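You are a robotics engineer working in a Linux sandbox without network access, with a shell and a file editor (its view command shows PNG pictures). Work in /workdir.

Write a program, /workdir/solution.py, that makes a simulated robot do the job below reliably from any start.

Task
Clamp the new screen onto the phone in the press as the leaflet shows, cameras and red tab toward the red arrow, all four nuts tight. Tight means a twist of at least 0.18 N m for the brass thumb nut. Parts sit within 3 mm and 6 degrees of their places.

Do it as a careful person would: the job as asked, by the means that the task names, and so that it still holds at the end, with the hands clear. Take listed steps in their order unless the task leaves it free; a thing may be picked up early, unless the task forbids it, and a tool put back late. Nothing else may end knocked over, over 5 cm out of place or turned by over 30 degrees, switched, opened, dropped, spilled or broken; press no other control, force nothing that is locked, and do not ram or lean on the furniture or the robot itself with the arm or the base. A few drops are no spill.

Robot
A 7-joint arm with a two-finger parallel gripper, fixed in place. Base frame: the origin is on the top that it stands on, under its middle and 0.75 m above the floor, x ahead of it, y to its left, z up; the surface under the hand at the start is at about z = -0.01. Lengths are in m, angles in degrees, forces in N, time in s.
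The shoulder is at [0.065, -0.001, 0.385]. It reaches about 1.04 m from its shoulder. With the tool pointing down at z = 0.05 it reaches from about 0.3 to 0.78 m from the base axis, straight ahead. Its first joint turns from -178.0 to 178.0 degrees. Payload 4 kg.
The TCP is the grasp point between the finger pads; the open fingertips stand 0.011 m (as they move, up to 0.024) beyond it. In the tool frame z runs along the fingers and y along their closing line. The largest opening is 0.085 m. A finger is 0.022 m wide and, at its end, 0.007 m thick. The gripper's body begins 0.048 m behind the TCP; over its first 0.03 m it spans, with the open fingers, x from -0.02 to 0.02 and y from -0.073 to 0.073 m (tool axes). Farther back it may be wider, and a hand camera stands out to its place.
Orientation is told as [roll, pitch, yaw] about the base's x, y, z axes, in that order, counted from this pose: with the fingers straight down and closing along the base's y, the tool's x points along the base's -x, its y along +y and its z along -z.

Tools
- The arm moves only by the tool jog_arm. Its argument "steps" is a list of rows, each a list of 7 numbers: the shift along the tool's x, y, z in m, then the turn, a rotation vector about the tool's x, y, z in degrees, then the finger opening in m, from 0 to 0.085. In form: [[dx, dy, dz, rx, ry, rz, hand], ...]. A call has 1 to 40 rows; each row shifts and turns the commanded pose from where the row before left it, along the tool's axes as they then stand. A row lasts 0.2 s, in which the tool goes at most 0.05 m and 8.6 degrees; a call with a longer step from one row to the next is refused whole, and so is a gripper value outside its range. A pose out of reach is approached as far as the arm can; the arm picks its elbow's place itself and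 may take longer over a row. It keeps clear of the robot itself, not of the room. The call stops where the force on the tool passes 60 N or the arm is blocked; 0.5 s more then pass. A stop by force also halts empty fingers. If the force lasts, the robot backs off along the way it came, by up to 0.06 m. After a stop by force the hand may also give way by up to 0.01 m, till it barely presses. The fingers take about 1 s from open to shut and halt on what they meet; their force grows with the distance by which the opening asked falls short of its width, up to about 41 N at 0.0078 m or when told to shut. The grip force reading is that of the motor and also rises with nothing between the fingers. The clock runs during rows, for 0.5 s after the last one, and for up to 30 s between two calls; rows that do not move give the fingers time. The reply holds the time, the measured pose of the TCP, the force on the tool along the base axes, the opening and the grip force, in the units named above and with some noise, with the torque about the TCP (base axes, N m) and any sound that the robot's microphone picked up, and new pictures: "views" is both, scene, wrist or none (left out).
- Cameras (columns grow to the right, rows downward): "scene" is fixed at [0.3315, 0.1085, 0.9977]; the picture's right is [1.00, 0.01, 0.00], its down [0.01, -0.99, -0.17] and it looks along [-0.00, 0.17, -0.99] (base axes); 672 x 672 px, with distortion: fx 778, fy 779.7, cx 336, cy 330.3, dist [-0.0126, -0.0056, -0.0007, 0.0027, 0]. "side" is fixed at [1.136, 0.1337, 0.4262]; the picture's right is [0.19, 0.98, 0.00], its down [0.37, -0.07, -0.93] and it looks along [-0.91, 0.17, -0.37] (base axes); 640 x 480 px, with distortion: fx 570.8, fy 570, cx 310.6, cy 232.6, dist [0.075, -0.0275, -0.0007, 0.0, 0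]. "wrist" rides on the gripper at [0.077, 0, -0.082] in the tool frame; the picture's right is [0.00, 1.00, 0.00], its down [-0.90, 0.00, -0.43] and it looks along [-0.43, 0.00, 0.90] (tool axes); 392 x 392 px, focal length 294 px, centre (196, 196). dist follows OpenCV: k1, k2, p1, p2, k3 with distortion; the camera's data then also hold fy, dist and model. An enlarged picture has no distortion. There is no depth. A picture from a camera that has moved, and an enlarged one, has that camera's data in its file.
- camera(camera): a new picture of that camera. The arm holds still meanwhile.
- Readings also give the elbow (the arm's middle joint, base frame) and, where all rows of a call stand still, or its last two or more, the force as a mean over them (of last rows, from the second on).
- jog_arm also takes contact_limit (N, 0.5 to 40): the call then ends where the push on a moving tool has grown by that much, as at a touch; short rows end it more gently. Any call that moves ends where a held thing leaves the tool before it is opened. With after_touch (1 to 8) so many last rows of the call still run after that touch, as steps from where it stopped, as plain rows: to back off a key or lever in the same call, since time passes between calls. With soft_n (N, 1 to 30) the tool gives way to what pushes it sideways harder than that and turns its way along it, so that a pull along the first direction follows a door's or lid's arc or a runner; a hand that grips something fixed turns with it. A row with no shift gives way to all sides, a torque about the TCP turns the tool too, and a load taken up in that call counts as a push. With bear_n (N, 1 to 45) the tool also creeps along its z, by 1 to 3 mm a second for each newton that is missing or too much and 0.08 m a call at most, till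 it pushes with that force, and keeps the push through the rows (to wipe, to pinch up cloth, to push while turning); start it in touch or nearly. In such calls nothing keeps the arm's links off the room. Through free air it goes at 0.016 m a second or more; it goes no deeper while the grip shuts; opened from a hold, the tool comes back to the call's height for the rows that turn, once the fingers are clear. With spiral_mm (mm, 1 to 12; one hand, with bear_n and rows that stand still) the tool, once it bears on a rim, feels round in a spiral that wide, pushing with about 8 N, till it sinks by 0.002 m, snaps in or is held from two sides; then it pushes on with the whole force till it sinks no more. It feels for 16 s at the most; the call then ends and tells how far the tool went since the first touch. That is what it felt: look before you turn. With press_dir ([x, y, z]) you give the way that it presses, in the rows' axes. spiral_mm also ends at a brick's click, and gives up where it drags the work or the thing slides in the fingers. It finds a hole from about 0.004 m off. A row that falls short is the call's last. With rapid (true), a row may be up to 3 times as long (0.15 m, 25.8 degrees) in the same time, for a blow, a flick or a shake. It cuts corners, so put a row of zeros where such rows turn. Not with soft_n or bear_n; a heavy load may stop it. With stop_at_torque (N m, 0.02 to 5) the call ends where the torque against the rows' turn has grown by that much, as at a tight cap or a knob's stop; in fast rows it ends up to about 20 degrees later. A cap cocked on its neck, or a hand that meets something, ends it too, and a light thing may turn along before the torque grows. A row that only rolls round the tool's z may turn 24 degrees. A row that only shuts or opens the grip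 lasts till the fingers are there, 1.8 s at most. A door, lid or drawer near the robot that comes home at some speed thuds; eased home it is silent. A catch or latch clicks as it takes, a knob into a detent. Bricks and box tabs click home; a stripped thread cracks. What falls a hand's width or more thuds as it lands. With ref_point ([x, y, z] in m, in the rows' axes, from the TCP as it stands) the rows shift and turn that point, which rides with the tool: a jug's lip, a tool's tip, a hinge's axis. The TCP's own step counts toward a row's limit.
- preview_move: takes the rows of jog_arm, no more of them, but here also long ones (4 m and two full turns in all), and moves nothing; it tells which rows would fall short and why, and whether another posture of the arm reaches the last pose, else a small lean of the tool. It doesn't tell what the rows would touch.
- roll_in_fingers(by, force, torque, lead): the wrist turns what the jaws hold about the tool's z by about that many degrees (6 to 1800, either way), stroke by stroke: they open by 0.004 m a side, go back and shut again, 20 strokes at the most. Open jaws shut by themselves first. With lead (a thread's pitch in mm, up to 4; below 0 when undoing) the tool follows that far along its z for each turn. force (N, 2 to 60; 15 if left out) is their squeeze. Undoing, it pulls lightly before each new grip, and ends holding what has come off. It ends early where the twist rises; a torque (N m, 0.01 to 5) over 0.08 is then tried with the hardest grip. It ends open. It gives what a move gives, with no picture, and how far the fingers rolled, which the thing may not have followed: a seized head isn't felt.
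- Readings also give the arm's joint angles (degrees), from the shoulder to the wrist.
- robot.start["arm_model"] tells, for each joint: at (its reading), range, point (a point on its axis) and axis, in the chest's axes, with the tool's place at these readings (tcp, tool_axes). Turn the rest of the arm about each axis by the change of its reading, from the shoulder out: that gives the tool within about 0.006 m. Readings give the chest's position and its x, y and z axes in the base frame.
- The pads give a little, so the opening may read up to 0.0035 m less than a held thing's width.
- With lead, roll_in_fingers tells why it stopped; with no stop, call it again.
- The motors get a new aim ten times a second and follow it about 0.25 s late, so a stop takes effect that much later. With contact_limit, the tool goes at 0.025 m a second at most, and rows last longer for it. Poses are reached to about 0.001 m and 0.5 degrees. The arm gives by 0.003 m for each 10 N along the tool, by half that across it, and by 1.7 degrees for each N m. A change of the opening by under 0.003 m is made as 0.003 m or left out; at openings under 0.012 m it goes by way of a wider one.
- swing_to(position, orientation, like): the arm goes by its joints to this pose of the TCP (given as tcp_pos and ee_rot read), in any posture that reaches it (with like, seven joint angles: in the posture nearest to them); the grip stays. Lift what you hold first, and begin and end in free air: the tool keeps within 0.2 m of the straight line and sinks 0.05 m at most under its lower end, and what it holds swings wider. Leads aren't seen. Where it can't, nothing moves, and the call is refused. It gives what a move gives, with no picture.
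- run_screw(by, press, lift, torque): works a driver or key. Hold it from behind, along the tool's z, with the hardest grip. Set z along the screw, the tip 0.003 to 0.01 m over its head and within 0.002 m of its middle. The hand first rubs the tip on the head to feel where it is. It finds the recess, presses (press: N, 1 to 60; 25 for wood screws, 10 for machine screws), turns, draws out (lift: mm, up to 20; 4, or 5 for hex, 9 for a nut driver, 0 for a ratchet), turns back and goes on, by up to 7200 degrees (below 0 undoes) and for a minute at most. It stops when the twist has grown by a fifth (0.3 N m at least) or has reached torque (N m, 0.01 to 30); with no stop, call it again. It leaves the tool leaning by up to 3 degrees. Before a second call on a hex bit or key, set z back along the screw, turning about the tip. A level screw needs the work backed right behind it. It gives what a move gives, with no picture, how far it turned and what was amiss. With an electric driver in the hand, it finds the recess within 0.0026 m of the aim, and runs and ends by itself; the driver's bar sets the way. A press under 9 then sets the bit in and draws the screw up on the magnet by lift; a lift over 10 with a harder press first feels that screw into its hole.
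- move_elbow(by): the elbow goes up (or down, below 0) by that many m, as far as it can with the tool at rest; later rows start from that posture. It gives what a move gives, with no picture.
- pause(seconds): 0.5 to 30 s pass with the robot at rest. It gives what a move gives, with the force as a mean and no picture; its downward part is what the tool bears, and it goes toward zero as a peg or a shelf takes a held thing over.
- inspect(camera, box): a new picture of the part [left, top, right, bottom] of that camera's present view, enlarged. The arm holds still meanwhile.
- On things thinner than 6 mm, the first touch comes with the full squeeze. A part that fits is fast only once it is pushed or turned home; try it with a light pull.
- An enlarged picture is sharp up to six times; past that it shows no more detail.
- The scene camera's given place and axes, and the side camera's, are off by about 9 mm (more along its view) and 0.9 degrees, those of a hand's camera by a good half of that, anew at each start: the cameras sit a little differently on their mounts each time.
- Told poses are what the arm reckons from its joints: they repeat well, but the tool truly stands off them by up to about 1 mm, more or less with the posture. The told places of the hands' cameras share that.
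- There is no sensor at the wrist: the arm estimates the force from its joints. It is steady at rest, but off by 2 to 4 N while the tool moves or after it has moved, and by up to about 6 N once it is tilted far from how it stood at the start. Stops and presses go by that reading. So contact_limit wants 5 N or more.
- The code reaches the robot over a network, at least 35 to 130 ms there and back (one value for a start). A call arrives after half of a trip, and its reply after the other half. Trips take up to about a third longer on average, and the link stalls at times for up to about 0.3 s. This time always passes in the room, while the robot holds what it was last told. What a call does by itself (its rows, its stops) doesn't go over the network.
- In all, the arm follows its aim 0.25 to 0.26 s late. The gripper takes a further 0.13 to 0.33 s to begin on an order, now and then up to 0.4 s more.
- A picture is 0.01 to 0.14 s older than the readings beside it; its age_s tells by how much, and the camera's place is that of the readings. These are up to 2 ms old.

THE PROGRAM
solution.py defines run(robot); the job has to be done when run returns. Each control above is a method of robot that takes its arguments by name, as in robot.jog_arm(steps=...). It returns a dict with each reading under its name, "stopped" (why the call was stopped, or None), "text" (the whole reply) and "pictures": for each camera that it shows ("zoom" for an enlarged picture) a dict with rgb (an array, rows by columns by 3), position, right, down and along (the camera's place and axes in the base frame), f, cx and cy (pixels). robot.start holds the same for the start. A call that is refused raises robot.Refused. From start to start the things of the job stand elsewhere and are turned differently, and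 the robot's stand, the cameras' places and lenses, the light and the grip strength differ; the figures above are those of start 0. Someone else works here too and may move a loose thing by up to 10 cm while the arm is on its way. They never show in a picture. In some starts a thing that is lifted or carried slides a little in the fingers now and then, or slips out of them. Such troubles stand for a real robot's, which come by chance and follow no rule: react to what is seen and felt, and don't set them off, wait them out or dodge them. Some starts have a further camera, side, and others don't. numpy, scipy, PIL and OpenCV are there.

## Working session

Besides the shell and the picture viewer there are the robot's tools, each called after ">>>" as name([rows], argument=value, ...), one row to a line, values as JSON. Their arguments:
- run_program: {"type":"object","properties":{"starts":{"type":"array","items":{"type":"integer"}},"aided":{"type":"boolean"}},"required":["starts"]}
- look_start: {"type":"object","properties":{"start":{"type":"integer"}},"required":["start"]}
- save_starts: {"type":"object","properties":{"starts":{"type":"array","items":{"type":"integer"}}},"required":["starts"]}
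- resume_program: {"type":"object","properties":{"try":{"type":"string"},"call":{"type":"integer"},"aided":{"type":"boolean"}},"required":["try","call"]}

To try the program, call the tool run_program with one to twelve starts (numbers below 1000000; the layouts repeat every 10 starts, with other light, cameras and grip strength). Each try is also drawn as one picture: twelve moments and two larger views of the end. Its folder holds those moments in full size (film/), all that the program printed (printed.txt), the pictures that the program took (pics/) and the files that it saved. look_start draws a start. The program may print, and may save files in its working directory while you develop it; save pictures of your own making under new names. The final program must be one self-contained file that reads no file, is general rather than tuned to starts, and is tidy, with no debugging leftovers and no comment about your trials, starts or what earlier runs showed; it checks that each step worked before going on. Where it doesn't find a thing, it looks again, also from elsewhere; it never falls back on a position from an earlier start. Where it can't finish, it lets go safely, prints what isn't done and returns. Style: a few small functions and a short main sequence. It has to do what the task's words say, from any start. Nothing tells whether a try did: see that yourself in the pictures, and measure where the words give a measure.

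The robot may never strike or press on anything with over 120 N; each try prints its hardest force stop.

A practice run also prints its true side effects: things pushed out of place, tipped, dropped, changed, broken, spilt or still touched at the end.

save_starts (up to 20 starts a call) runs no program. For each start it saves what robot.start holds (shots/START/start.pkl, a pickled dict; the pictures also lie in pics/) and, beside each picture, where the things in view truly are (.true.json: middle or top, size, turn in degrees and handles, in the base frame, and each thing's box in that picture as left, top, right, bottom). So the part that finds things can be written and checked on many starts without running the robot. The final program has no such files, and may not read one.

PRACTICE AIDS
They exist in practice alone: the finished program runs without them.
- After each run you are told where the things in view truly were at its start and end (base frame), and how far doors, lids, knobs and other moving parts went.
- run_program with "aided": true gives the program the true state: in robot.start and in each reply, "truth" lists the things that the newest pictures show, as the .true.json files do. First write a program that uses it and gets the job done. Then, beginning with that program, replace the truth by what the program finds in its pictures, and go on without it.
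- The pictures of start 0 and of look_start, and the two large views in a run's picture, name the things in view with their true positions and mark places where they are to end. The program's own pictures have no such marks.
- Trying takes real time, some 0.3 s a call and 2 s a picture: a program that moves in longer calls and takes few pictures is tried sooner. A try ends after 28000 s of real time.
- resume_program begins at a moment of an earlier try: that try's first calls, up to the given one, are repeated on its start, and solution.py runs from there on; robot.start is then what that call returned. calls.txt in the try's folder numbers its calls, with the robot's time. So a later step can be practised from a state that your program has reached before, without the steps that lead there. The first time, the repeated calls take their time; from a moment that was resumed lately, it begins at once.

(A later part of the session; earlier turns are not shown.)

```bash
cd /workdir && cat src/g_bench.py
```

```text
# ---------------------------------------------------------------- finding and taking parts

LOOKOUTS = [(-0.21, -0.02), (0, -0.13), (0, 0.1), (0.22, -0.03)]    # in the press's frame
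LEAFLET_Y = 0.18                                                    # the leaflet stands beyond
MAT = 0.002                                                         # thickness of the mats under the rails
STAND_X, STAND_Y = 0.145, 0.23                                      # the robot's stand overhangs the table so far
FALLEN_TILTS = [(0, 0), (13, 0), (-13, 0), (26, 0), (-26, 0), (0, 25), (0, -25)]    # pitch, roll
FALLEN_LIFTS = range(-10, 60, 13)                                   # mm
CLOSE_TILTS = [(0, 0), (6, 0), (-6, 0), (0, 12), (0, -12), (12, 0), (-12, 0), (0, 24), (0, -24)]
GRASP_SHIFTS = [(0, 0), (0, 5), (0, 10), (10, 10), (-12, 0), (18, 15), (-25, 0), (20, 25), (30, 0), (-40, 0),
                (45, 10), (45, 25)]                                 # mm along the part, lean
NUT_SHIFTS = [(0, 0), (0, 12), (-6, 0), (6, 0)]


class Bench:
    """The press and what is known of the things round it."""

    def __init__(self, arm, press):
        self.arm, self.press = arm, press
        self.table = press[2, 3] - BED_HEIGHT
        self.clear = self.table + 0.13          # a height at which the tool passes over everything
        self.latest = press @ frame(x=-0.1)     # where the next search begins
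        self.fitted = []                        # kind and pose of each part that is in its place
        self.vacated = {}                       # for each flat part, the pose in which it first lay on its rails
        self.missed = []                        # where the present part could not be taken
        self.felt = []                          # where the fingertips met something as they went for it

    def travel(self, goal):
        self.arm.travel(goal, self.clear)

    def laid_out_height(self, kind):
        return self.table + kind.rest + kind.thickness

    def is_laid_out(self, kind, pose):
        return abs(pose[2, 3] - self.laid_out_height(kind)) < 7 * MM and tilt_of(pose) < 5

    def bite(self, kind, pose):
        """How deep to take a part: one that lies on other things by its own sides only, deeper after a miss."""
        if kind is TUMBLED_BAR and self.misses_at(pose) % 2 == 0:
            return kind.thickness - BAR.rest - MM       # with the fingertips just clear of any rail
        if pose[2, 3] < self.laid_out_height(kind) + 3 * MM:
            return kind.bite
        return min(kind.bite, max(kind.thickness, 6 * MM) + (2.5 * self.misses_at(pose) - 0.5) * MM)

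    def is_loose(self, kind, pose, margin=6 * MM):
        """Whether a pose is that of a part over the table, and neither fitted nor drawn on the leaflet."""
        return (pose is not None and (inv(self.press) @ pose)[1, 3] < LEAFLET_Y
                and corners(kind, pose)[:, 2].min() > self.table - margin
                and not any(other is kind and apart(pose, place) < 0.012 for other, place in self.fitted))

    def misses_at(self, pose):
        return sum(apart(pose, other) < 0.015 for other in self.missed)

    def obstacles(self):
        """Points on the press, on the fitted parts and on what the fingertips have met."""
        return np.vstack([carry(self.press, STUD_POINTS), carry(self.press, PRESS_EDGES[:, :3]), *self.felt,
                          *(carry(pose, kind.edges[:, :3]) for kind, pose in self.fitted)])


def corners(kind, pose):
    return box_corners(pose, kind.length / 2, kind.width / 2)


def under_stand(kind, pose):
    ends = corners(kind, pose)
    x, y, _ = np.linspace(ends[:2], ends[2:]).T
    return np.any((x < STAND_X) & (np.abs(y) < STAND_Y))


def outward(pose, by):
    """A pose shifted straight away from the robot."""
    return frame(*by * pose[:2, 3] / np.linalg.norm(pose[:2, 3])) @ pose


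def look_closely(arm, kind, guess):
    """The pose of a part that lies near a guess, or None, from a new enlarged picture."""
    view = arm.close_view(raised(guess, 4 * MM), kind.length / 2 + 0.02, kind.width / 2 + 0.02)
    if kind is TUMBLED_BAR:
        return next(iter(red_strips(view, guess, 0.03)), None)
    level, level_share = fit_part(view, kind, [raised(levelled(guess), z * MM) for z in (0, -3, 3)], askew=False)
    if level_share > 0.85:
        return level
    pose, share = fit_part(view, kind, [raised(guess, z * MM) @ frame(0, 0, 0, 0, *tilt)
                                        for tilt in CLOSE_TILTS for z in (0, 6, -6, 12, 18)], askew=True)
    if level_share > max(kind.least_share + 0.05, share - 0.08):
        return level
    return pose if share > kind.least_share else None


def look_around(bench, fallen):
    """Pictures from one lookout after another, each with its spot and whether to heed fallen parts in it."""
    arm = bench.arm
    spots = sorted((bench.press @ frame(*spot) for spot in LOOKOUTS), key=lambda spot: apart(spot, bench.latest))
    if fallen:
        spots.insert(0, frame(*bench.latest[:2, 3], bench.press[2, 3], yaw_of(bench.press)))
    arm.rise(bench.clear)
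    arm.straighten()
    for turn, spot in itertools.product((0, 35, -35), spots):
        lookout = viewpoint(spot, yaw_of(spot) + turn, 0.29)
        if arm.reaches(lookout):
            bench.travel(lookout)
            yield arm.view(), spot, fallen or turn != 0


def search(bench, kind, fallen):
    """Poses of the loose parts of a kind, the least missed and nearest first, from the first lookout that shows any."""
    for view, spot, thorough in look_around(bench, fallen):
        centre, radius = at_height(spot, bench.laid_out_height(kind)), 0.25 if kind is NUT else 0.2
        for lies in [(), (FALLEN_TILTS, FALLEN_LIFTS)][:1 + thorough]:
            exact = [look_closely(bench.arm, kind, pose) for pose in locate(view, kind, centre, radius, *lies)
                     if bench.is_loose(kind, pose, margin=0.02)]
            found = [pose for pose in exact if bench.is_loose(kind, pose) and bench.misses_at(pose) < 8]
            if found:
                return sorted(found, key=lambda pose: (bench.misses_at(pose), apart(pose, bench.press)))
    return []


def grasp(kind, turn=0, offset=0, lean=0, bite=None):
    """The tool's pose in a part's frame, turned, shifted along the part (mm) and leaning toward the camera."""
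    depth = (bite or kind.bite) - 0.011 * np.sin(np.radians(abs(lean)))
    return (frame(yaw=turn) @ frame(x=offset * MM, z=-depth, pitch=lean)
            @ frame(z=fingertip_lead(kind.width)) @ DOWNWARD)


def suits_press(hold):
    """Whether fingers that hold a part so pass between the studs."""
    return np.abs(carry(inv(hold), [[0, 0, 0.02], [0, 0, -0.03]])[:, 0]).max() < 0.013


def crowding(kind, part, way, points):
    """How much of the open hand's breadth, in 4 mm slices, meets the points as it is lowered round a part."""
    x, y, z = carry(inv(part @ way), points).T
    height = fingertip_lead(kind.width) - z
    beyond = np.abs(y) - kind.width / 2
    least_bite = min(kind.thickness - 2.5 * MM, 6 * MM)
    met = ((carry(inv(part), points)[:, 2] > -least_bite) & (height > 0) & (beyond > -4 * MM)
           & (beyond < np.interp(height, [0, 0.02, 0.045], [0.0135, 0.018, 0.041]))
           & (np.abs(x) < np.interp(height, [0.035, 0.045], [0.016, 0.023])))
    return len(np.unique(x[met] // (4 * MM)))


def clears_leaflet(bench, tool):
    return carry(inv(bench.press) @ tool, [0.1, 0, -0.08])[1] < LEAFLET_Y + 0.02


def within_reach(bench, tool):
    """Whether the tool can be lowered to a pose, with a margin downward and toward the robot's base."""
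    return bench.arm.reaches(at_height(tool, bench.clear), tool, raised(outward(tool, -4 * MM), -4 * MM))


def choose_grasp(bench, kind, part, others):
    """The least crowded, most central, upright and untwisted way to take a part that the arm has room for."""
    turns = sorted(range(0, 360, {NUT: 15, TUMBLED_NUT: 90}.get(kind, 180)),
                   key=lambda turn: abs(wrap(yaw_of(part) + turn - yaw_of(bench.press))))
    choices = ([(turn, offset, lean) for offset, lean in NUT_SHIFTS for turn in turns] if kind in (NUT, TUMBLED_NUT)
               else [(turn, offset, lean) for turn in turns for offset, lean in GRASP_SHIFTS])
    ways = [grasp(kind, *choice, bench.bite(kind, part)) for choice in choices]
    neighbours = np.reshape([carry(other, kind.edges[:, :3]) for other in others], (-1, 3))
    for way in sorted(ways, key=lambda way: (crowding(kind, part, way, neighbours), not suits_press(inv(way)))):
        if (not crowding(kind, part, way, bench.obstacles()) and clears_leaflet(bench, part @ way)
                and within_reach(bench, part @ way)):
            return way
    bench.felt = []
    raise Trouble(f"the {kind.name} is out of reach")


def hover_over(bench, kind, part, others):
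    """Bring the open hand over a part and measure it from there; returns its pose and the grasp."""
    if bench.is_laid_out(kind, part):
        part = at_height(levelled(part), bench.laid_out_height(kind))
    for _ in range(3):
        way = choose_grasp(bench, kind, part, others)
        if kind is NUT:
            turn = frame(yaw=yaw_of(way))
            part, way = part @ turn, inv(turn) @ way
        bench.travel(part @ frame(z=kind.bite + 0.02) @ way)
        if kind is TUMBLED_NUT:
            return part, way                # its silhouette tells less from here than from the lookout
        guess, part = part, look_closely(bench.arm, kind, part)
        if not bench.is_loose(kind, part):
            break
        if np.abs(corners(kind, part) - corners(kind, guess)).max() < 4 * MM:
            return part, way
    raise Trouble(f"the {kind.name} is not where it was seen")


def make_room(bench, kind, part, way):
    """Run the open fingers gently in from a part's end, which pushes back a neighbour that lies too close."""
    arm, lift = bench.arm, bench.bite(kind, part) - 6 * MM
    path = [part @ frame(x=np.sign(way[0, 3]) * out, z=lift + up) @ way
            for out, up in ((0.04, 0.025), (0.04, 0), (-0.005, 0))]
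    if arm.reaches(*path) and not all(arm.lower(tool, force=11) for tool in path):
        arm.rise(path[0][2, 3])


def reach_down(bench, kind, part, way):
    """Feel with the open fingers how deep they can go round a part; returns the grasp that this allows."""
    arm = bench.arm
    swing = fingertip_lead(kind.width) - fingertip_lead(arm.opening)
    arm.move(part @ frame(z=kind.bite + 0.004) @ way, step=0.01)
    if not arm.lower(part @ frame(z=-swing) @ way):
        short = (inv(part) @ arm.pose)[2, 3] - way[2, 3] + swing + 0.5 * MM
        if short > bench.bite(kind, part) - 1.5 * MM:
            tips = arm.pose @ frame(z=fingertip_lead(arm.opening))
            bench.felt += [box_corners(tips, along, arm.opening / 2) for along in (0, 0.022)]
            raise Trouble(f"the fingers met something on the way to the {kind.name}")
        way = frame(z=max(0, short)) @ way
    arm.move(part @ way)
    return way


def pick_up(bench, kind, part, others):
    """Take a part and lift it a little, out from under the robot's stand; returns its pose in the tool frame."""
    arm = bench.arm
    arm.opening = kind.width + 2 * kind.play + MM
    part, way = hover_over(bench, kind, part, others)
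    if (bench.felt or others) and abs(way[0, 3]) > 0.035:
        make_room(bench, kind, part, way)
    way = reach_down(bench, kind, part, way)
    arm.grip(0)
    if not arm.holds(kind):
        raise Trouble(f"the fingers missed the {kind.name}")
    if kind.width == PLATE.width and bench.is_laid_out(kind, part):
        bench.vacated.setdefault(kind, part)
    hold = inv(way) @ frame(x=-(inv(part) @ arm.pose @ inv(way))[0, 3])
    if under_stand(kind, part):
        arm.rise(arm.aim[2, 3] + 0.02)
        part = arm.aim @ hold
        while under_stand(kind, part):
            part = outward(part, 0.01)
        arm.move(part @ inv(hold), step=0.015)
    return hold


def take(bench, kind, part, *others):
    """Pick a part up, keeping count of the misses."""
    try:
        hold = pick_up(bench, kind, part, others)
    finally:
        bench.missed.append(part)
    bench.missed, bench.felt = [], []
    return hold


def let_go(bench):
    bench.arm.release()
    bench.arm.rise(bench.clear)


def put_down(bench, kind):
    """Lower what the fingers hold till it rests on something, and let go."""
    if bench.arm.holds(kind):
        bench.arm.lower(at_height(bench.arm.aim, bench.table), step=3 * MM)
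    let_go(bench)


def go_aside(bench, kind, hold, source):
    """Carry the held part over vacated rails where it can be taken by its middle, else over where it lay."""
    rails = (raised(pose, kind.thickness - other.thickness) @ frame(yaw=turn)
             for other, pose in reversed(bench.vacated.items()) if kind is not NUT for turn in (0, 180))
    spot = next((spot for spot in rails if not under_stand(kind, spot) and within_reach(bench, spot @ inv(hold))
                 and within_reach(bench, spot @ grasp(kind, lean=5))), source)
    bench.travel(raised(spot @ inv(hold), 0.015))


def set_down_tipped(bench, upright):
    """Set down what the leaning hand holds, draw the fingers out along themselves and bring them upright."""
    arm = bench.arm
    arm.lower(at_height(arm.aim, bench.table), step=3 * MM)
    arm.release()
    arm.move(arm.aim @ frame(z=-0.03), step=0.01)
    arm.move(raised(upright, 0.02))
    bench.latest = upright


def lay_flat(bench, bar):
    """Lay a tumbled bar on vacated rails; one that is held on its edge is tipped over as it is set down."""
    arm = bench.arm
    hold = take(bench, TUMBLED_BAR, bar)
    go_aside(bench, TUMBLED_BAR, hold, arm.pose @ hold)
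    upright = arm.aim
    if arm.reading["width"] < TUMBLED_BAR.width:
        tipped = sorted((upright @ hold @ frame(roll=roll) @ inv(hold) for roll in (40, -40)),
                        key=lambda tool: (inv(bench.press) @ tool)[1, 3])
        arm.move(next((tool for tool in tipped if arm.reaches(tool, raised(tool, -0.02))), upright))
    set_down_tipped(bench, upright)


def right_bar(bench):
    """Look where a bar was lost; true if it leaned or lay on its edge beside the press, and was laid down anew."""
    for view, spot, _ in itertools.islice(look_around(bench, fallen=True), 1):
        for bar in red_strips(view, at_height(spot, bench.laid_out_height(TUMBLED_BAR)), 0.2):
            if apart(bar, bench.press) > 0.09 and bench.is_loose(TUMBLED_BAR, bar) and bench.misses_at(bar) < 6:
                seen = look_closely(bench.arm, BAR, bar)
                if seen is None or tilt_of(seen) > 5 or bench.misses_at(bar) > 1:
                    lay_flat(bench, bar)
                    return True
    return False


def tipping_poses(bench, hold):
    """Tool poses between vacated rails: to lay the held nut down, to take it across its head, and to tip it."""
    for rails in sorted(bench.vacated.values(), key=lambda pose: (inv(bench.press) @ pose)[1, 3]):
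        spot = frame(*rails[:2, 3], bench.laid_out_height(TUMBLED_NUT) + MAT, yaw_of(bench.press) + 90)
        poses = [spot @ way for way in (inv(hold), grasp(TUMBLED_NUT, lean=15), grasp(TUMBLED_NUT, lean=-58))]
        if (not under_stand(PLATE, spot) and clears_leaflet(bench, poses[1])
                and bench.arm.reaches(at_height(poses[0], bench.clear), *poses)):
            return poses
    raise Trouble("there is no room to stand a nut up")


def tip_nut(bench, nut):
    """Tip a nut from its head onto its side, or from its side onto its boss."""
    arm = bench.arm
    laid, across, tipped = tipping_poses(bench, take(bench, TUMBLED_NUT, nut))
    bench.travel(raised(laid, 0.015))
    put_down(bench, TUMBLED_NUT)
    arm.opening = NUT.width + 0.012
    bench.travel(raised(across, 0.03))
    arm.lower(across)
    arm.grip(0)
    arm.move(raised(across, 0.02), step=0.01)
    arm.move(raised(tipped, 0.02))
    set_down_tipped(bench, raised(across, 0.02))


def right_nut(bench):
    """Look for a loose nut on its side or its head; true if one was found and tipped toward upright."""
    for view, spot, _ in look_around(bench, fallen=True):
        for guess in brass_spots(view, at_height(spot, bench.laid_out_height(TUMBLED_NUT)), 0.2):
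            if bench.is_loose(NUT, guess) and all(view.apart(guess, place) > 0.025 for _, place in bench.fitted):
                nut = match_tumbled_nut(bench.arm.close_view(guess, 0.045, 0.045), guess)
                if nut is not None:
                    tip_nut(bench, nut)
                    return True
    return False


# ---------------------------------------------------------------- putting parts in the press

NUDGES = [(0, 0), (0, 0), (-1, 0), (1, 0), (0, 1), (0, -1), (-2, 0), (2, 0)]    # in steps of 0.8 mm


def measure_hold(arm, kind, hold, least_share=0.55):
    """A held part's pose in the tool frame: it can slide and swing between the flat fingers."""
    if not arm.holds(kind):
        raise Trouble(f"the {kind.name} slipped out")
    view = arm.close_view(arm.pose @ hold, kind.length / 2 + 0.016, kind.width / 2 + 0.016)
    squeeze = arm.reading["width"] / kind.width if kind in (CUSHION, PAD) else 1
    guesses = [arm.pose @ hold @ frame(z=z * MM, pitch=pitch)
               for pitch in ([0] if kind is NUT else [0, 6, -6, 12, -12, 18, -18]) for z in (0, -4, -8, 4)]
    seen, share = best_fit(view, guesses, kind.edges * [1, squeeze, 1, 1, 1, 1],
                           [3, 0.7, 5, *([0.02, 0.02] if kind is NUT else [0.3, 3]), 0.02])
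    if share < least_share:
        raise Trouble(f"the {kind.name} has shifted in the fingers")
    return inv(arm.pose) @ seen


def easiest(bench, kind, hold, place):
    """Of the ways round that a part may lie in its place, the one that twists the wrist least."""
    turns = {NUT: range(0, 360, 90), PHONE: [0], SCREEN: [0]}.get(kind, [0, 180])
    return min((place @ frame(yaw=turn) for turn in turns),
               key=lambda pose: abs(bench.arm.wrist_angle(pose @ inv(hold))))


def bring_over(bench, kind, hold, place):
    """Carry the held part over its place, low: flat parts come in between the studs if they can."""
    arm = bench.arm
    x = (inv(bench.press) @ arm.pose @ hold)[0, 3]
    if kind in (BAR, NUT) or abs(x) < 0.13:
        over = at_height(place, bench.press[2, 3] + STUD_TOP + 0.018 + kind.thickness) @ inv(hold)
        arm.travel(over, max(over[2, 3], arm.aim[2, 3] + 0.03))
    else:
        over = at_height(place, bench.press[2, 3] + GUIDE_TOP + 0.015 + kind.thickness) @ inv(hold)
        arm.travel(frame(*np.sign(x) * 0.13 * bench.press[:3, 0]) @ over, over[2, 3])
        arm.move(over, rest=1)


def insert(bench, kind, hold, place):
    """Lower the held part between the guides or over the studs, till it or the fingertips land."""
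    arm = bench.arm
    rim = bench.press[2, 3] + (STUD_TOP if kind in (BAR, NUT) else GUIDE_TOP)
    for nudge in NUDGES:
        hold = measure_hold(arm, kind, hold)
        if not suits_press(hold):
            raise Trouble(f"the {kind.name} has shifted in the fingers")
        goal = place @ frame(*np.multiply(nudge, 0.8 * MM))
        arm.move(at_height(goal, rim + kind.thickness + 4 * MM) @ inv(hold), step=0.01)
        arm.lower(raised(goal, -1.5 * MM) @ inv(hold), step=2.5 * MM, force=9)
        hold = measure_hold(arm, kind, hold, least_share=0)     # down here the guides hide much of it
        heights = corners(kind, arm.pose @ hold)[:, 2]
        tips_below = max(0, fingertip_lead(kind.width) - hold[2, 3] - kind.thickness)
        if heights.max() < place[2, 3] + tips_below + 3 * MM and np.ptp(heights) < 5 * MM:
            return
        arm.rise(arm.aim[2, 3] + rim + kind.thickness + 8 * MM - heights.min())
    raise Trouble(f"the {kind.name} does not go in")


def carry_in(bench, kind, place, part, *others):
    """One try at bringing a part to its place."""
    hold = take(bench, kind, part, *others)
    source = bench.arm.pose @ hold
    try:
        if not suits_press(hold):
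            raise Trouble(f"the {kind.name} could not be taken by its middle")
        place = easiest(bench, kind, hold, place)
        bring_over(bench, kind, hold, place)
        insert(bench, kind, hold, place)
    except Trouble:
        if bench.arm.holds(kind):
            go_aside(bench, kind, measure_hold(bench.arm, kind, hold), source)
        raise
    let_go(bench)


def look_at(bench, kind, place):
    """The pose of the part in or near a place, or None, as seen from above."""
    bench.travel(frame(*place[:2, 3], bench.clear, yaw_of(bench.arm.aim)) @ DOWNWARD)
    return look_closely(bench.arm, kind, place)


def is_seated(kind, part, place):
    return (part is not None and apart(part, place) < 3 * MM
            and np.abs(corners(kind, part) - corners(kind, place)).max() < 3.5 * MM)


def fit(bench, kind, place):
    """Bring a part to its place, beginning anew after a miss or a slip."""
    astray, reason = None, f"the {kind.name} does not come upright"
    for attempt in range(16):
        try:
            known = astray is not None and bench.misses_at(astray) < 3
            if kind is BAR and attempt > 0 and not known and right_bar(bench):
                continue
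            parts = [astray] if known else search(bench, kind, fallen=attempt > 0)
            if not parts:
                if kind is NUT and right_nut(bench):
                    continue
                raise Lost(f"no loose {kind.name} was found")
            bench.latest = parts[0]
            carry_in(bench, kind, place, *parts)
            reason = f"the {kind.name} is not seated"
        except Lost:
            raise
        except Trouble as trouble:
            reason = trouble
            put_down(bench, kind)
        stopped_at = bench.arm.pose
        astray = look_at(bench, kind, place) if apart(stopped_at, place) < 0.06 else None
        if is_seated(kind, astray, place):
            bench.fitted.append((kind, place))
            return
        bench.latest = stopped_at
    raise Trouble(reason)


# ---------------------------------------------------------------- turning the nuts

TORQUE = 0.3        # N m, with a margin over the 0.18 asked for


def met_torque(stop):
    """Whether a roll ended at the torque asked for, or slipped at one that is safely enough."""
    slipped_at = re.search(r"([\d.]+) N m", stop)
    return "torque asked for" in stop or bool(slipped_at) and float(slipped_at[1]) >= 0.22


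def turn_nut(bench, nut, by, squeeze):
    """Turn the nut at a pose clockwise by an angle or until it is tight; true if it is."""
    arm = bench.arm
    arm.opening = NUT.width + 0.012
    way = raised(grasp(NUT), 2 * MM)
    bench.travel(raised(nut @ way, 0.02))
    turned, stop = 0.0, ""
    while by - turned > 20 and not stop:
        if not arm.lower(raised(frame(*nut[:3, 3], yaw_of(arm.aim)), -turned / 360 * PITCH * MM) @ way):
            raise Trouble("the fingers met something on the way to a nut")
        arm.take(arm.robot.roll_in_fingers(by=min(1800, by - turned), force=squeeze, torque=TORQUE, lead=PITCH))
        arm.aim, arm.opening = arm.pose, arm.reading["width"]
        turned, stop = turned + max(20, arm.reading["fingers rolled"]), arm.reading["stopped"] or ""
    arm.rise(bench.clear)
    return met_torque(stop)


def tighten_all(bench, nuts):
    """Go round the nuts at least three times, since each one eases the others, till all have been tight twice."""
    times_tight = np.zeros(len(nuts))
    for lap in range(7):
        times_tight += [turn_nut(bench, nut, 300 if times else 700, squeeze=60)
                        for nut, times in zip(nuts, times_tight)]
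        if lap >= 2 and times_tight.min() >= 2:
            return
    raise Trouble("the nuts do not come tight")


# ---------------------------------------------------------------- the job

def assemble(arm, to_do):
    press = measure_press(arm, search_press(arm))
    bench = Bench(arm, press)
    height = 0.0
    for kind in (CUSHION, PHONE, SCREEN, PAD, PLATE):
        height += kind.thickness
        fit(bench, kind, press @ frame(z=height))
        to_do.pop(0)
    height += BAR.thickness
    for x in (STUD_X, -STUD_X):
        fit(bench, BAR, press @ frame(x=x, z=height, yaw=90))
    to_do.pop(0)
    nuts = []
    free_run = (THREAD_START - height) / MM / PITCH * 360
    for side, extra in ((1, -180), (-1, 180)):
        for x in (side * STUD_X, -side * STUD_X):
            place = press @ frame(x, side * STUD_Y, THREAD_START + NUT.thickness)
            fit(bench, NUT, place)
            turn_nut(bench, place, free_run + extra, squeeze=15)
            nuts.append(at_height(place, press[2, 3] + height + NUT.thickness))
    to_do.pop(0)
    tighten_all(bench, nuts)
    bench.travel(viewpoint(press, yaw_of(press), 0.22))
    if not all(is_seated(NUT, look_closely(arm, NUT, nut), nut) for nut in nuts):
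        raise Trouble("a nut is tight but not down on its bar")
    to_do.pop(0)


def withdraw(arm):
    """Set down whatever the fingers still hold, and take the hand away upward."""
    with contextlib.suppress(Trouble, arm.robot.Refused):
        if arm.opening == 0 and arm.reading["width"] > 5 * MM:
            arm.lower(raised(arm.aim, -0.15), step=3 * MM)
        arm.release()
        arm.rise(0.2)


def run(robot):
    to_do = ["cushion", "phone", "screen", "pad", "plate", "bars", "nuts", "tightening"]
    arm = Arm(robot)
    try:
        assemble(arm, to_do)
    except (Trouble, robot.Refused) as trouble:
        withdraw(arm)
        print(f"Stopped because {trouble}. Not done: {', '.join(to_do)}.")
    else:
        print("The screen is clamped and all four nuts are tight.")
```

```bash
cd /workdir && cat src/a_geometry.py src/b_models.py src/e_arm.py && cat t66.py
```

```text
"""Clamp a new screen onto a phone in the screen press.

Poses are 4 x 4 matrices in the base frame. A thing's frame has its origin in the middle of
its top face, z up and x along its length; the press's x points away from its red arrow.
"""
import contextlib
import itertools
import re
from dataclasses import dataclass

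import cv2
import numpy as np
from scipy.ndimage import shift
from scipy.optimize import least_squares
from scipy.spatial.transform import Rotation

MM = 0.001
inv = np.linalg.inv


class Trouble(Exception):
    """A step could not be done."""


class Lost(Trouble):
    """A part is nowhere to be seen."""


# ---------------------------------------------------------------- poses

def frame(x=0.0, y=0.0, z=0.0, yaw=0.0, pitch=0.0, roll=0.0):
    pose = np.eye(4)
    pose[:3, :3] = Rotation.from_euler("xyz", [roll, pitch, yaw], degrees=True).as_matrix()
    pose[:3, 3] = x, y, z
    return pose


DOWNWARD = frame(roll=180)      # the tool over a thing, with the hand camera on its +x side


def carry(pose, points):
    return np.asarray(points) @ pose[:3, :3].T + pose[:3, 3]


def wrap(angle):
    return (angle + 180) % 360 - 180


def yaw_of(pose):
    return np.degrees(np.arctan2(pose[1, 0], pose[0, 0]))


def tilt_of(pose):
    return np.degrees(np.arccos(min(1.0, abs(pose[2, 2]))))


def apart(a, b):
    """Level distance between two poses."""
    return np.hypot(*(a[:2, 3] - b[:2, 3]))


def at_height(pose, z):
    moved = pose.copy()
    moved[2, 3] = z
    return moved


def raised(pose, by):
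    return at_height(pose, pose[2, 3] + by)


def levelled(pose):
    return frame(*pose[:3, 3], yaw_of(pose))


def offset_of(pose):
    """A pose's shift and its turn as a rotation vector in degrees."""
    return pose[:3, 3], Rotation.from_matrix(pose[:3, :3]).as_rotvec(degrees=True)


# ---------------------------------------------------------------- shapes of the things
# An outline is a table of edge points: x, y, z, the outward normal, and the height of the wall
# below. A wall that faces the camera is seen by its foot, or left out if its height is UNCLEAR.

UNCLEAR = np.nan


def line(start, end, z=0.0, wall=UNCLEAR, spacing=2.5):
    """Edge points between two corners, taken anticlockwise; sizes in mm."""
    start, end = np.array(start, float), np.array(end, float)
    length = np.hypot(*(end - start))
    dx, dy = (end - start) / length
    count = max(2, round(length / spacing))
    return np.array([[*(start + (end - start) * (k + 0.5) / count) * MM, z * MM, dy, -dx, wall * MM]
                     for k in range(count)])


def arc(x, y, radius, count, z=0.0, wall=0.0, span=360):
    angles = np.radians((np.arange(count) + 0.5) * span / count)
    return np.array([[(x + radius * c) * MM, (y + radius * s) * MM, z * MM, c, s, wall * MM]
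                     for c, s in zip(np.cos(angles), np.sin(angles))])


def mirrored(*edges):
    """A whole outline from its quarter."""
    quarter = np.vstack(edges)
    return np.vstack([quarter * [sx, sy, 1, sx, sy, 1] for sx in (1, -1) for sy in (1, -1)])


def slab_edges(z, wall):
    return mirrored(line((62, 0), (62, 22), z, wall, 1.5), arc(55, 22, 7, 4, z, wall, span=90),
                    line((55, 29), (0, 29), z, wall))


@dataclass(frozen=True, eq=False)
class Kind:
    name: str
    thickness: float
    edges: np.ndarray
    bite: float                 # how far below its top the fingertips take it
    length: float = 0.124
    width: float = 0.058
    rest: float = 0.010         # how high over the table it is laid out
    play: float = 0.0045        # how far its width between the fingers may be off
    least_share: float = 0.7    # how much of its outline has to show


# The phone's shiny rim gives no sure edge, so it is known by its label, battery, chip and camera lenses.
PHONE_LENSES = [(-38.4, 1.7, 4.4), (-31.4, 13.9, 4.4), (-44.9, 16.0, 3.3)]      # x, y, radius in mm
PHONE_INSIDES = np.vstack([
    line((0, 14), (0, 2), 0, 0, 1.5), line((1, 1.5), (30, 1.5), 0, 0), line((30, 14.6), (1, 14.6), 0, 0),
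    line((30, 23.3), (-19, 23.3), -1.1, 0), line((12, -22), (31, -22), -1.1, 0),
    line((52.9, -21), (52.9, -9), -2.5, 0, 1), *(arc(*lens, 14, -0.4) for lens in PHONE_LENSES)])

SCREEN_TAB = frame(x=-0.0474)
TAB_EDGES = mirrored(line((5, 0), (5, 7.5), 0, 0, 1), line((4.5, 8.1), (0, 8.1), 0, 0, 1))
TAB_EDGES[:, 0] += SCREEN_TAB[0, 3]

CUSHION = Kind("black cushion", 0.005, slab_edges(-0.7, 3), 0.012)
PHONE = Kind("phone", 0.007, PHONE_INSIDES, 0.013)
SCREEN = Kind("new screen", 0.003, np.vstack([slab_edges(-0.3, 0.5), TAB_EDGES]), 0.010)
PAD = Kind("orange pad", 0.006, slab_edges(-0.7, 0), 0.012)
PLATE = Kind("pressure plate", 0.010, slab_edges(-1, 0), 0.0115)
BAR = Kind("clamp bar", 0.010, mirrored(line((59, 0), (59, 8), -0.5, 0, 1), line((58, 8.8), (0, 8.8), -0.5, 0),
                                        arc(48, 0, 4.2, 14, span=180)), 0.015, 0.118, 0.018)
TUMBLED_BAR = Kind("clamp bar", 0.015, BAR.edges, 0.013, BAR.length, 0.015, 0.0, 0.007)     # rolled by any angle
NUT = Kind("thumb nut", 0.016, np.vstack([arc(0, 0, 12.7, 40), arc(0, 0, 12.7, 24, wall=11), arc(0, 0, 3.2, 16)]),
           0.014, 0.025, 0.025, 0.0, least_share=0.55)
TUMBLED_NUT = Kind("thumb nut", 0.019, NUT.edges, 0.017, 0.021, 0.021, 0.0, 0.007)          # on its side or head
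NUT_SOLIDS = np.array([np.vstack([arc(0, 0, radius, 24, z)[:, :3] for z in ends])           # its head and its boss
                       for radius, ends in ((12.5, (8, -3)), (8, (-3, -8)))])

PRESS_EDGES = np.vstack([
    mirrored(line((89.7, 0), (89.7, 58), -1.7, spacing=5), line((84, 63.7), (0, 63.7), -1.7, spacing=5),
             line((67.5, 17), (67.5, 33), 25.9), line((66, 34.5), (50, 34.5), 25.9),
             arc(81, 55, 4, 8, 2.3, UNCLEAR)),
    line((-71.9, -10), (-71.9, 10), wall=0), line((-73, 11.3), (-85, 1), wall=0),
    line((-85, -1), (-73, -11.3), wall=0)])
BED_HEIGHT = 0.016                      # over the table; the heights below are over the bed
GUIDE_TOP, THREAD_START, STUD_TOP = 0.026, 0.0465, 0.053
STUD_X, STUD_Y = 0.038, 0.048
STUD_POINTS = np.vstack([arc(sx * 38, sy * 48, 3, 6, z)[:, :3] for sx in (1, -1) for sy in (1, -1) for z in (35, 53)])
PITCH = 1.0                             # mm


# ---------------------------------------------------------------- the arm

def fingertip_lead(opening):
    """How far the fingertips stand beyond the TCP; they swing forward as they close."""
    return np.sqrt(0.0575 ** 2 - (opening / 2 - 0.0055) ** 2) - 0.033


def bearing(pose):
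    """Direction of a pose as seen from the arm's first joint."""
    return np.degrees(np.arctan2(pose[1, 3], pose[0, 3] - 0.06))


def box_corners(pose, half_x, half_y):
    return carry(pose, [[sx * half_x, sy * half_y, 0] for sx in (1, -1) for sy in (1, -1)])


class Arm:
    """Moves by absolute poses and takes pictures with the hand camera."""

    def __init__(self, robot):
        self.robot = robot
        self.take(robot.start)
        self.aim = self.pose
        self.opening = 0.085
        self.camera = inv(self.pose) @ View(robot.start["pictures"]["wrist"]).told
        self.mount = np.eye(4)

    def take(self, reading):
        self.reading = reading
        roll, pitch, yaw = reading["ee_rot"]
        self.pose = frame(*reading["tcp_pos"], yaw, pitch, roll) @ frame(pitch=180)

    def wrist_angle(self, goal):
        """About where the last joint would stand at a pose."""
        return wrap(self.reading["joint angles"][6] + yaw_of(goal) - bearing(goal)
                    - yaw_of(self.aim) + bearing(self.aim))

    def rows(self, goals, step, degrees=8):
        """Rows that lead through the poses, turning the way that the last joint can go."""
        rows, last = [], self.aim
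        for start, goal in zip((self.aim, *goals), goals):
            turn = wrap(yaw_of(goal) - yaw_of(start))
            if abs(turn) > 20:
                turn = self.wrist_angle(goal) - self.wrist_angle(start) + wrap(bearing(goal) - bearing(start))
            lean = Rotation.from_matrix((inv(frame(yaw=turn) @ start) @ goal)[:3, :3]).as_rotvec(degrees=True)
            way = goal[:3, 3] - start[:3, 3]
            count = 1 + int(max(np.linalg.norm(way) / step, (abs(turn) + np.linalg.norm(lean)) / degrees))
            for share in np.arange(1, count + 1) / count:
                pose = frame(yaw=turn * share) @ start
                pose[:3, :3] = pose[:3, :3] @ Rotation.from_rotvec(lean * share, degrees=True).as_matrix()
                pose[:3, 3] = start[:3, 3] + way * share
                rows.append([*np.concatenate(offset_of(inv(last) @ pose)).tolist(), self.opening])
                last = pose
        return rows

    def reaches(self, *goals):
        return (all(abs(self.wrist_angle(goal)) < 168 for goal in goals)
                and "fall short" not in self.robot.preview_move(steps=self.rows(goals, 0.1, 25))["text"])

    def jog(self, rows, **options):
        for first in range(0, len(rows), 40):
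            self.take(self.robot.jog_arm(steps=rows[first:first + 40], views="none", **options))
            if self.reading["stopped"]:
                break

    def is_pushing(self):
        return np.linalg.norm(self.reading["wrist_force"]) > 14

    def attempt(self, goal, step, rest=0, **options):
        """Go straight toward a pose; true if it was reached.

        Rows count from the commanded pose, which is kept as the aim and eased toward the readings.
        """
        self.jog(self.rows([goal], step) + [[0.0] * 6 + [self.opening]] * rest, **options)
        stopped = self.reading["stopped"]
        aim = at_height(goal, self.pose[2, 3]) if stopped else goal
        miss, turn = offset_of(inv(aim) @ self.pose)
        error = max(np.linalg.norm(miss) / MM, 2 * np.linalg.norm(turn))
        if not stopped and (options and error < 8 or self.is_pushing()):
            self.aim = aim
        else:
            self.aim = aim @ frame(*0.3 * miss, *0.3 * turn[::-1]) if error < 3 else self.pose
        return error < 3 and not stopped

    def move(self, goal, step=0.035, rest=0):
        for _ in range(3):
            if self.attempt(goal, step, rest):
                return
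            if self.reading["stopped"] or self.is_pushing():
                break
        raise Trouble(self.reading["stopped"] or "the arm fell short of a pose")

    def lower(self, goal, step=4 * MM, force=6):
        """Go down gently; true if nothing was in the way."""
        return self.attempt(goal, step, contact_limit=force)

    def rise(self, height):
        if self.aim[2, 3] < height - 2 * MM:
            self.move(at_height(self.aim, height), step=0.02)

    def straighten(self):
        """Return to the plain posture, elbow up, if the arm has wound itself out of it."""
        joints = self.reading["joint angles"]
        if abs(joints[4]) < 90 and abs(joints[2]) > 30:
            self.take(self.robot.move_elbow(by=0.3))
        elif abs(joints[4]) > 90 and self.opening > 0:
            self.rise(0.33)
            heading = float(bearing(self.pose))
            self.take(self.robot.swing_to(position=carry(frame(x=0.06, yaw=heading), [0.4, 0, 0.35]).tolist(),
                                          orientation=[0, 0, wrap(heading + 180)],
                                          like=[heading, 20, 0, 100, 0, 60, 0]))
            self.aim = self.pose

    def travel(self, goal, height):
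        """Go to a pose by way of a height that clears everything."""
        self.rise(height)
        self.straighten()
        self.move(at_height(goal, max(height, goal[2, 3])), rest=1)
        if goal[2, 3] < height:
            self.move(goal, step=0.02)

    def grip(self, opening):
        self.opening = opening
        self.jog([[0.0] * 6 + [opening]])

    def release(self):
        if self.opening == 0:
            self.grip(min(0.085, self.reading["width"] + 0.01))

    def holds(self, kind):
        return self.opening == 0 and abs(self.reading["width"] - kind.width) < kind.play

    def view(self):
        return View(self.robot.camera(camera="wrist")["pictures"]["wrist"], self.mount)

    def close_view(self, pose, half_x, half_y):
        """An enlarged picture of a rectangle round a pose."""
        lens = self.robot.start["pictures"]["wrist"]
        rays = carry(inv(self.pose @ self.camera @ self.mount), box_corners(pose, half_x, half_y))
        pixels = rays[:, :2] / rays[:, 2:] * lens["f"] + [lens["cx"], lens["cy"]]
        full = len(lens["rgb"])
        side = np.clip(np.ptp(pixels, axis=0).max(), full / 6, full - 2)
        corner = np.clip((pixels.min(axis=0) + pixels.max(axis=0) - side) / 2, 0, full - side)
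        box = [int(value) for value in (*corner, *(corner + side))]
        return View(self.robot.inspect(camera="wrist", box=box)["pictures"]["zoom"], self.mount)
from nd import *
import glob,collections
def cnt(v,p):
    col=np.nanmedian(v.plan(p,.0085,.0085,MM)[0],axis=(0,1)).mean()
    c=find_edges(v,p,arc(0,0,8,24),2*MM)[3];return [int(np.sum(c>k*(col+20))) for k in (.1,.12,.15)]
give=[5,5,.5,.02,.02,.02]
U=[];px=[]
for f in sorted(glob.glob('runs/063*/fits.pkl')+glob.glob('runs/056*/fits.pkl')+glob.glob('runs/048*/fits.pkl')+glob.glob('runs/041*/fits.pkl')+glob.glob('runs/029*/fits.pkl')):
    for x in pickle.load(open(f,'rb')):
        if len(x['edges'])==len(NUT.edges) and np.allclose(x['edges'],NUT.edges) and x['give'][1]==5:
            v=mk(x);px.append(v.pixel_at(x['fit'])/MM)
            if px[-1]<0.55:
                p,s=fit_outline(v,x['fit'],NUT.edges,give)
                if s>0.55: U.append(cnt(v,p))
print(np.histogram(px,[0,.1,.2,.3,.4,.5,.6,.8,1,1.2,2]))
for k in range(3): print('upright',sorted(collections.Counter(u[k] for u in U).items()))
D=[]
for s,d in DATA.items():
    for z in d['zoom']+d['hover']:
        n=d['nuts'][z['k']]
        if n['tilt']==180:
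            v=mk(z)
            for g in along_sight(v,frame(*n['centre'][:2],d['press'][2,3],yaw_of(d['press'])),(-9,0,15)):
                D.append(cnt(v,fit_outline(v,g,NUT.edges,give)[0]))
for k in range(3): print('upturned',sorted(collections.Counter(u[k] for u in D).items()))
```

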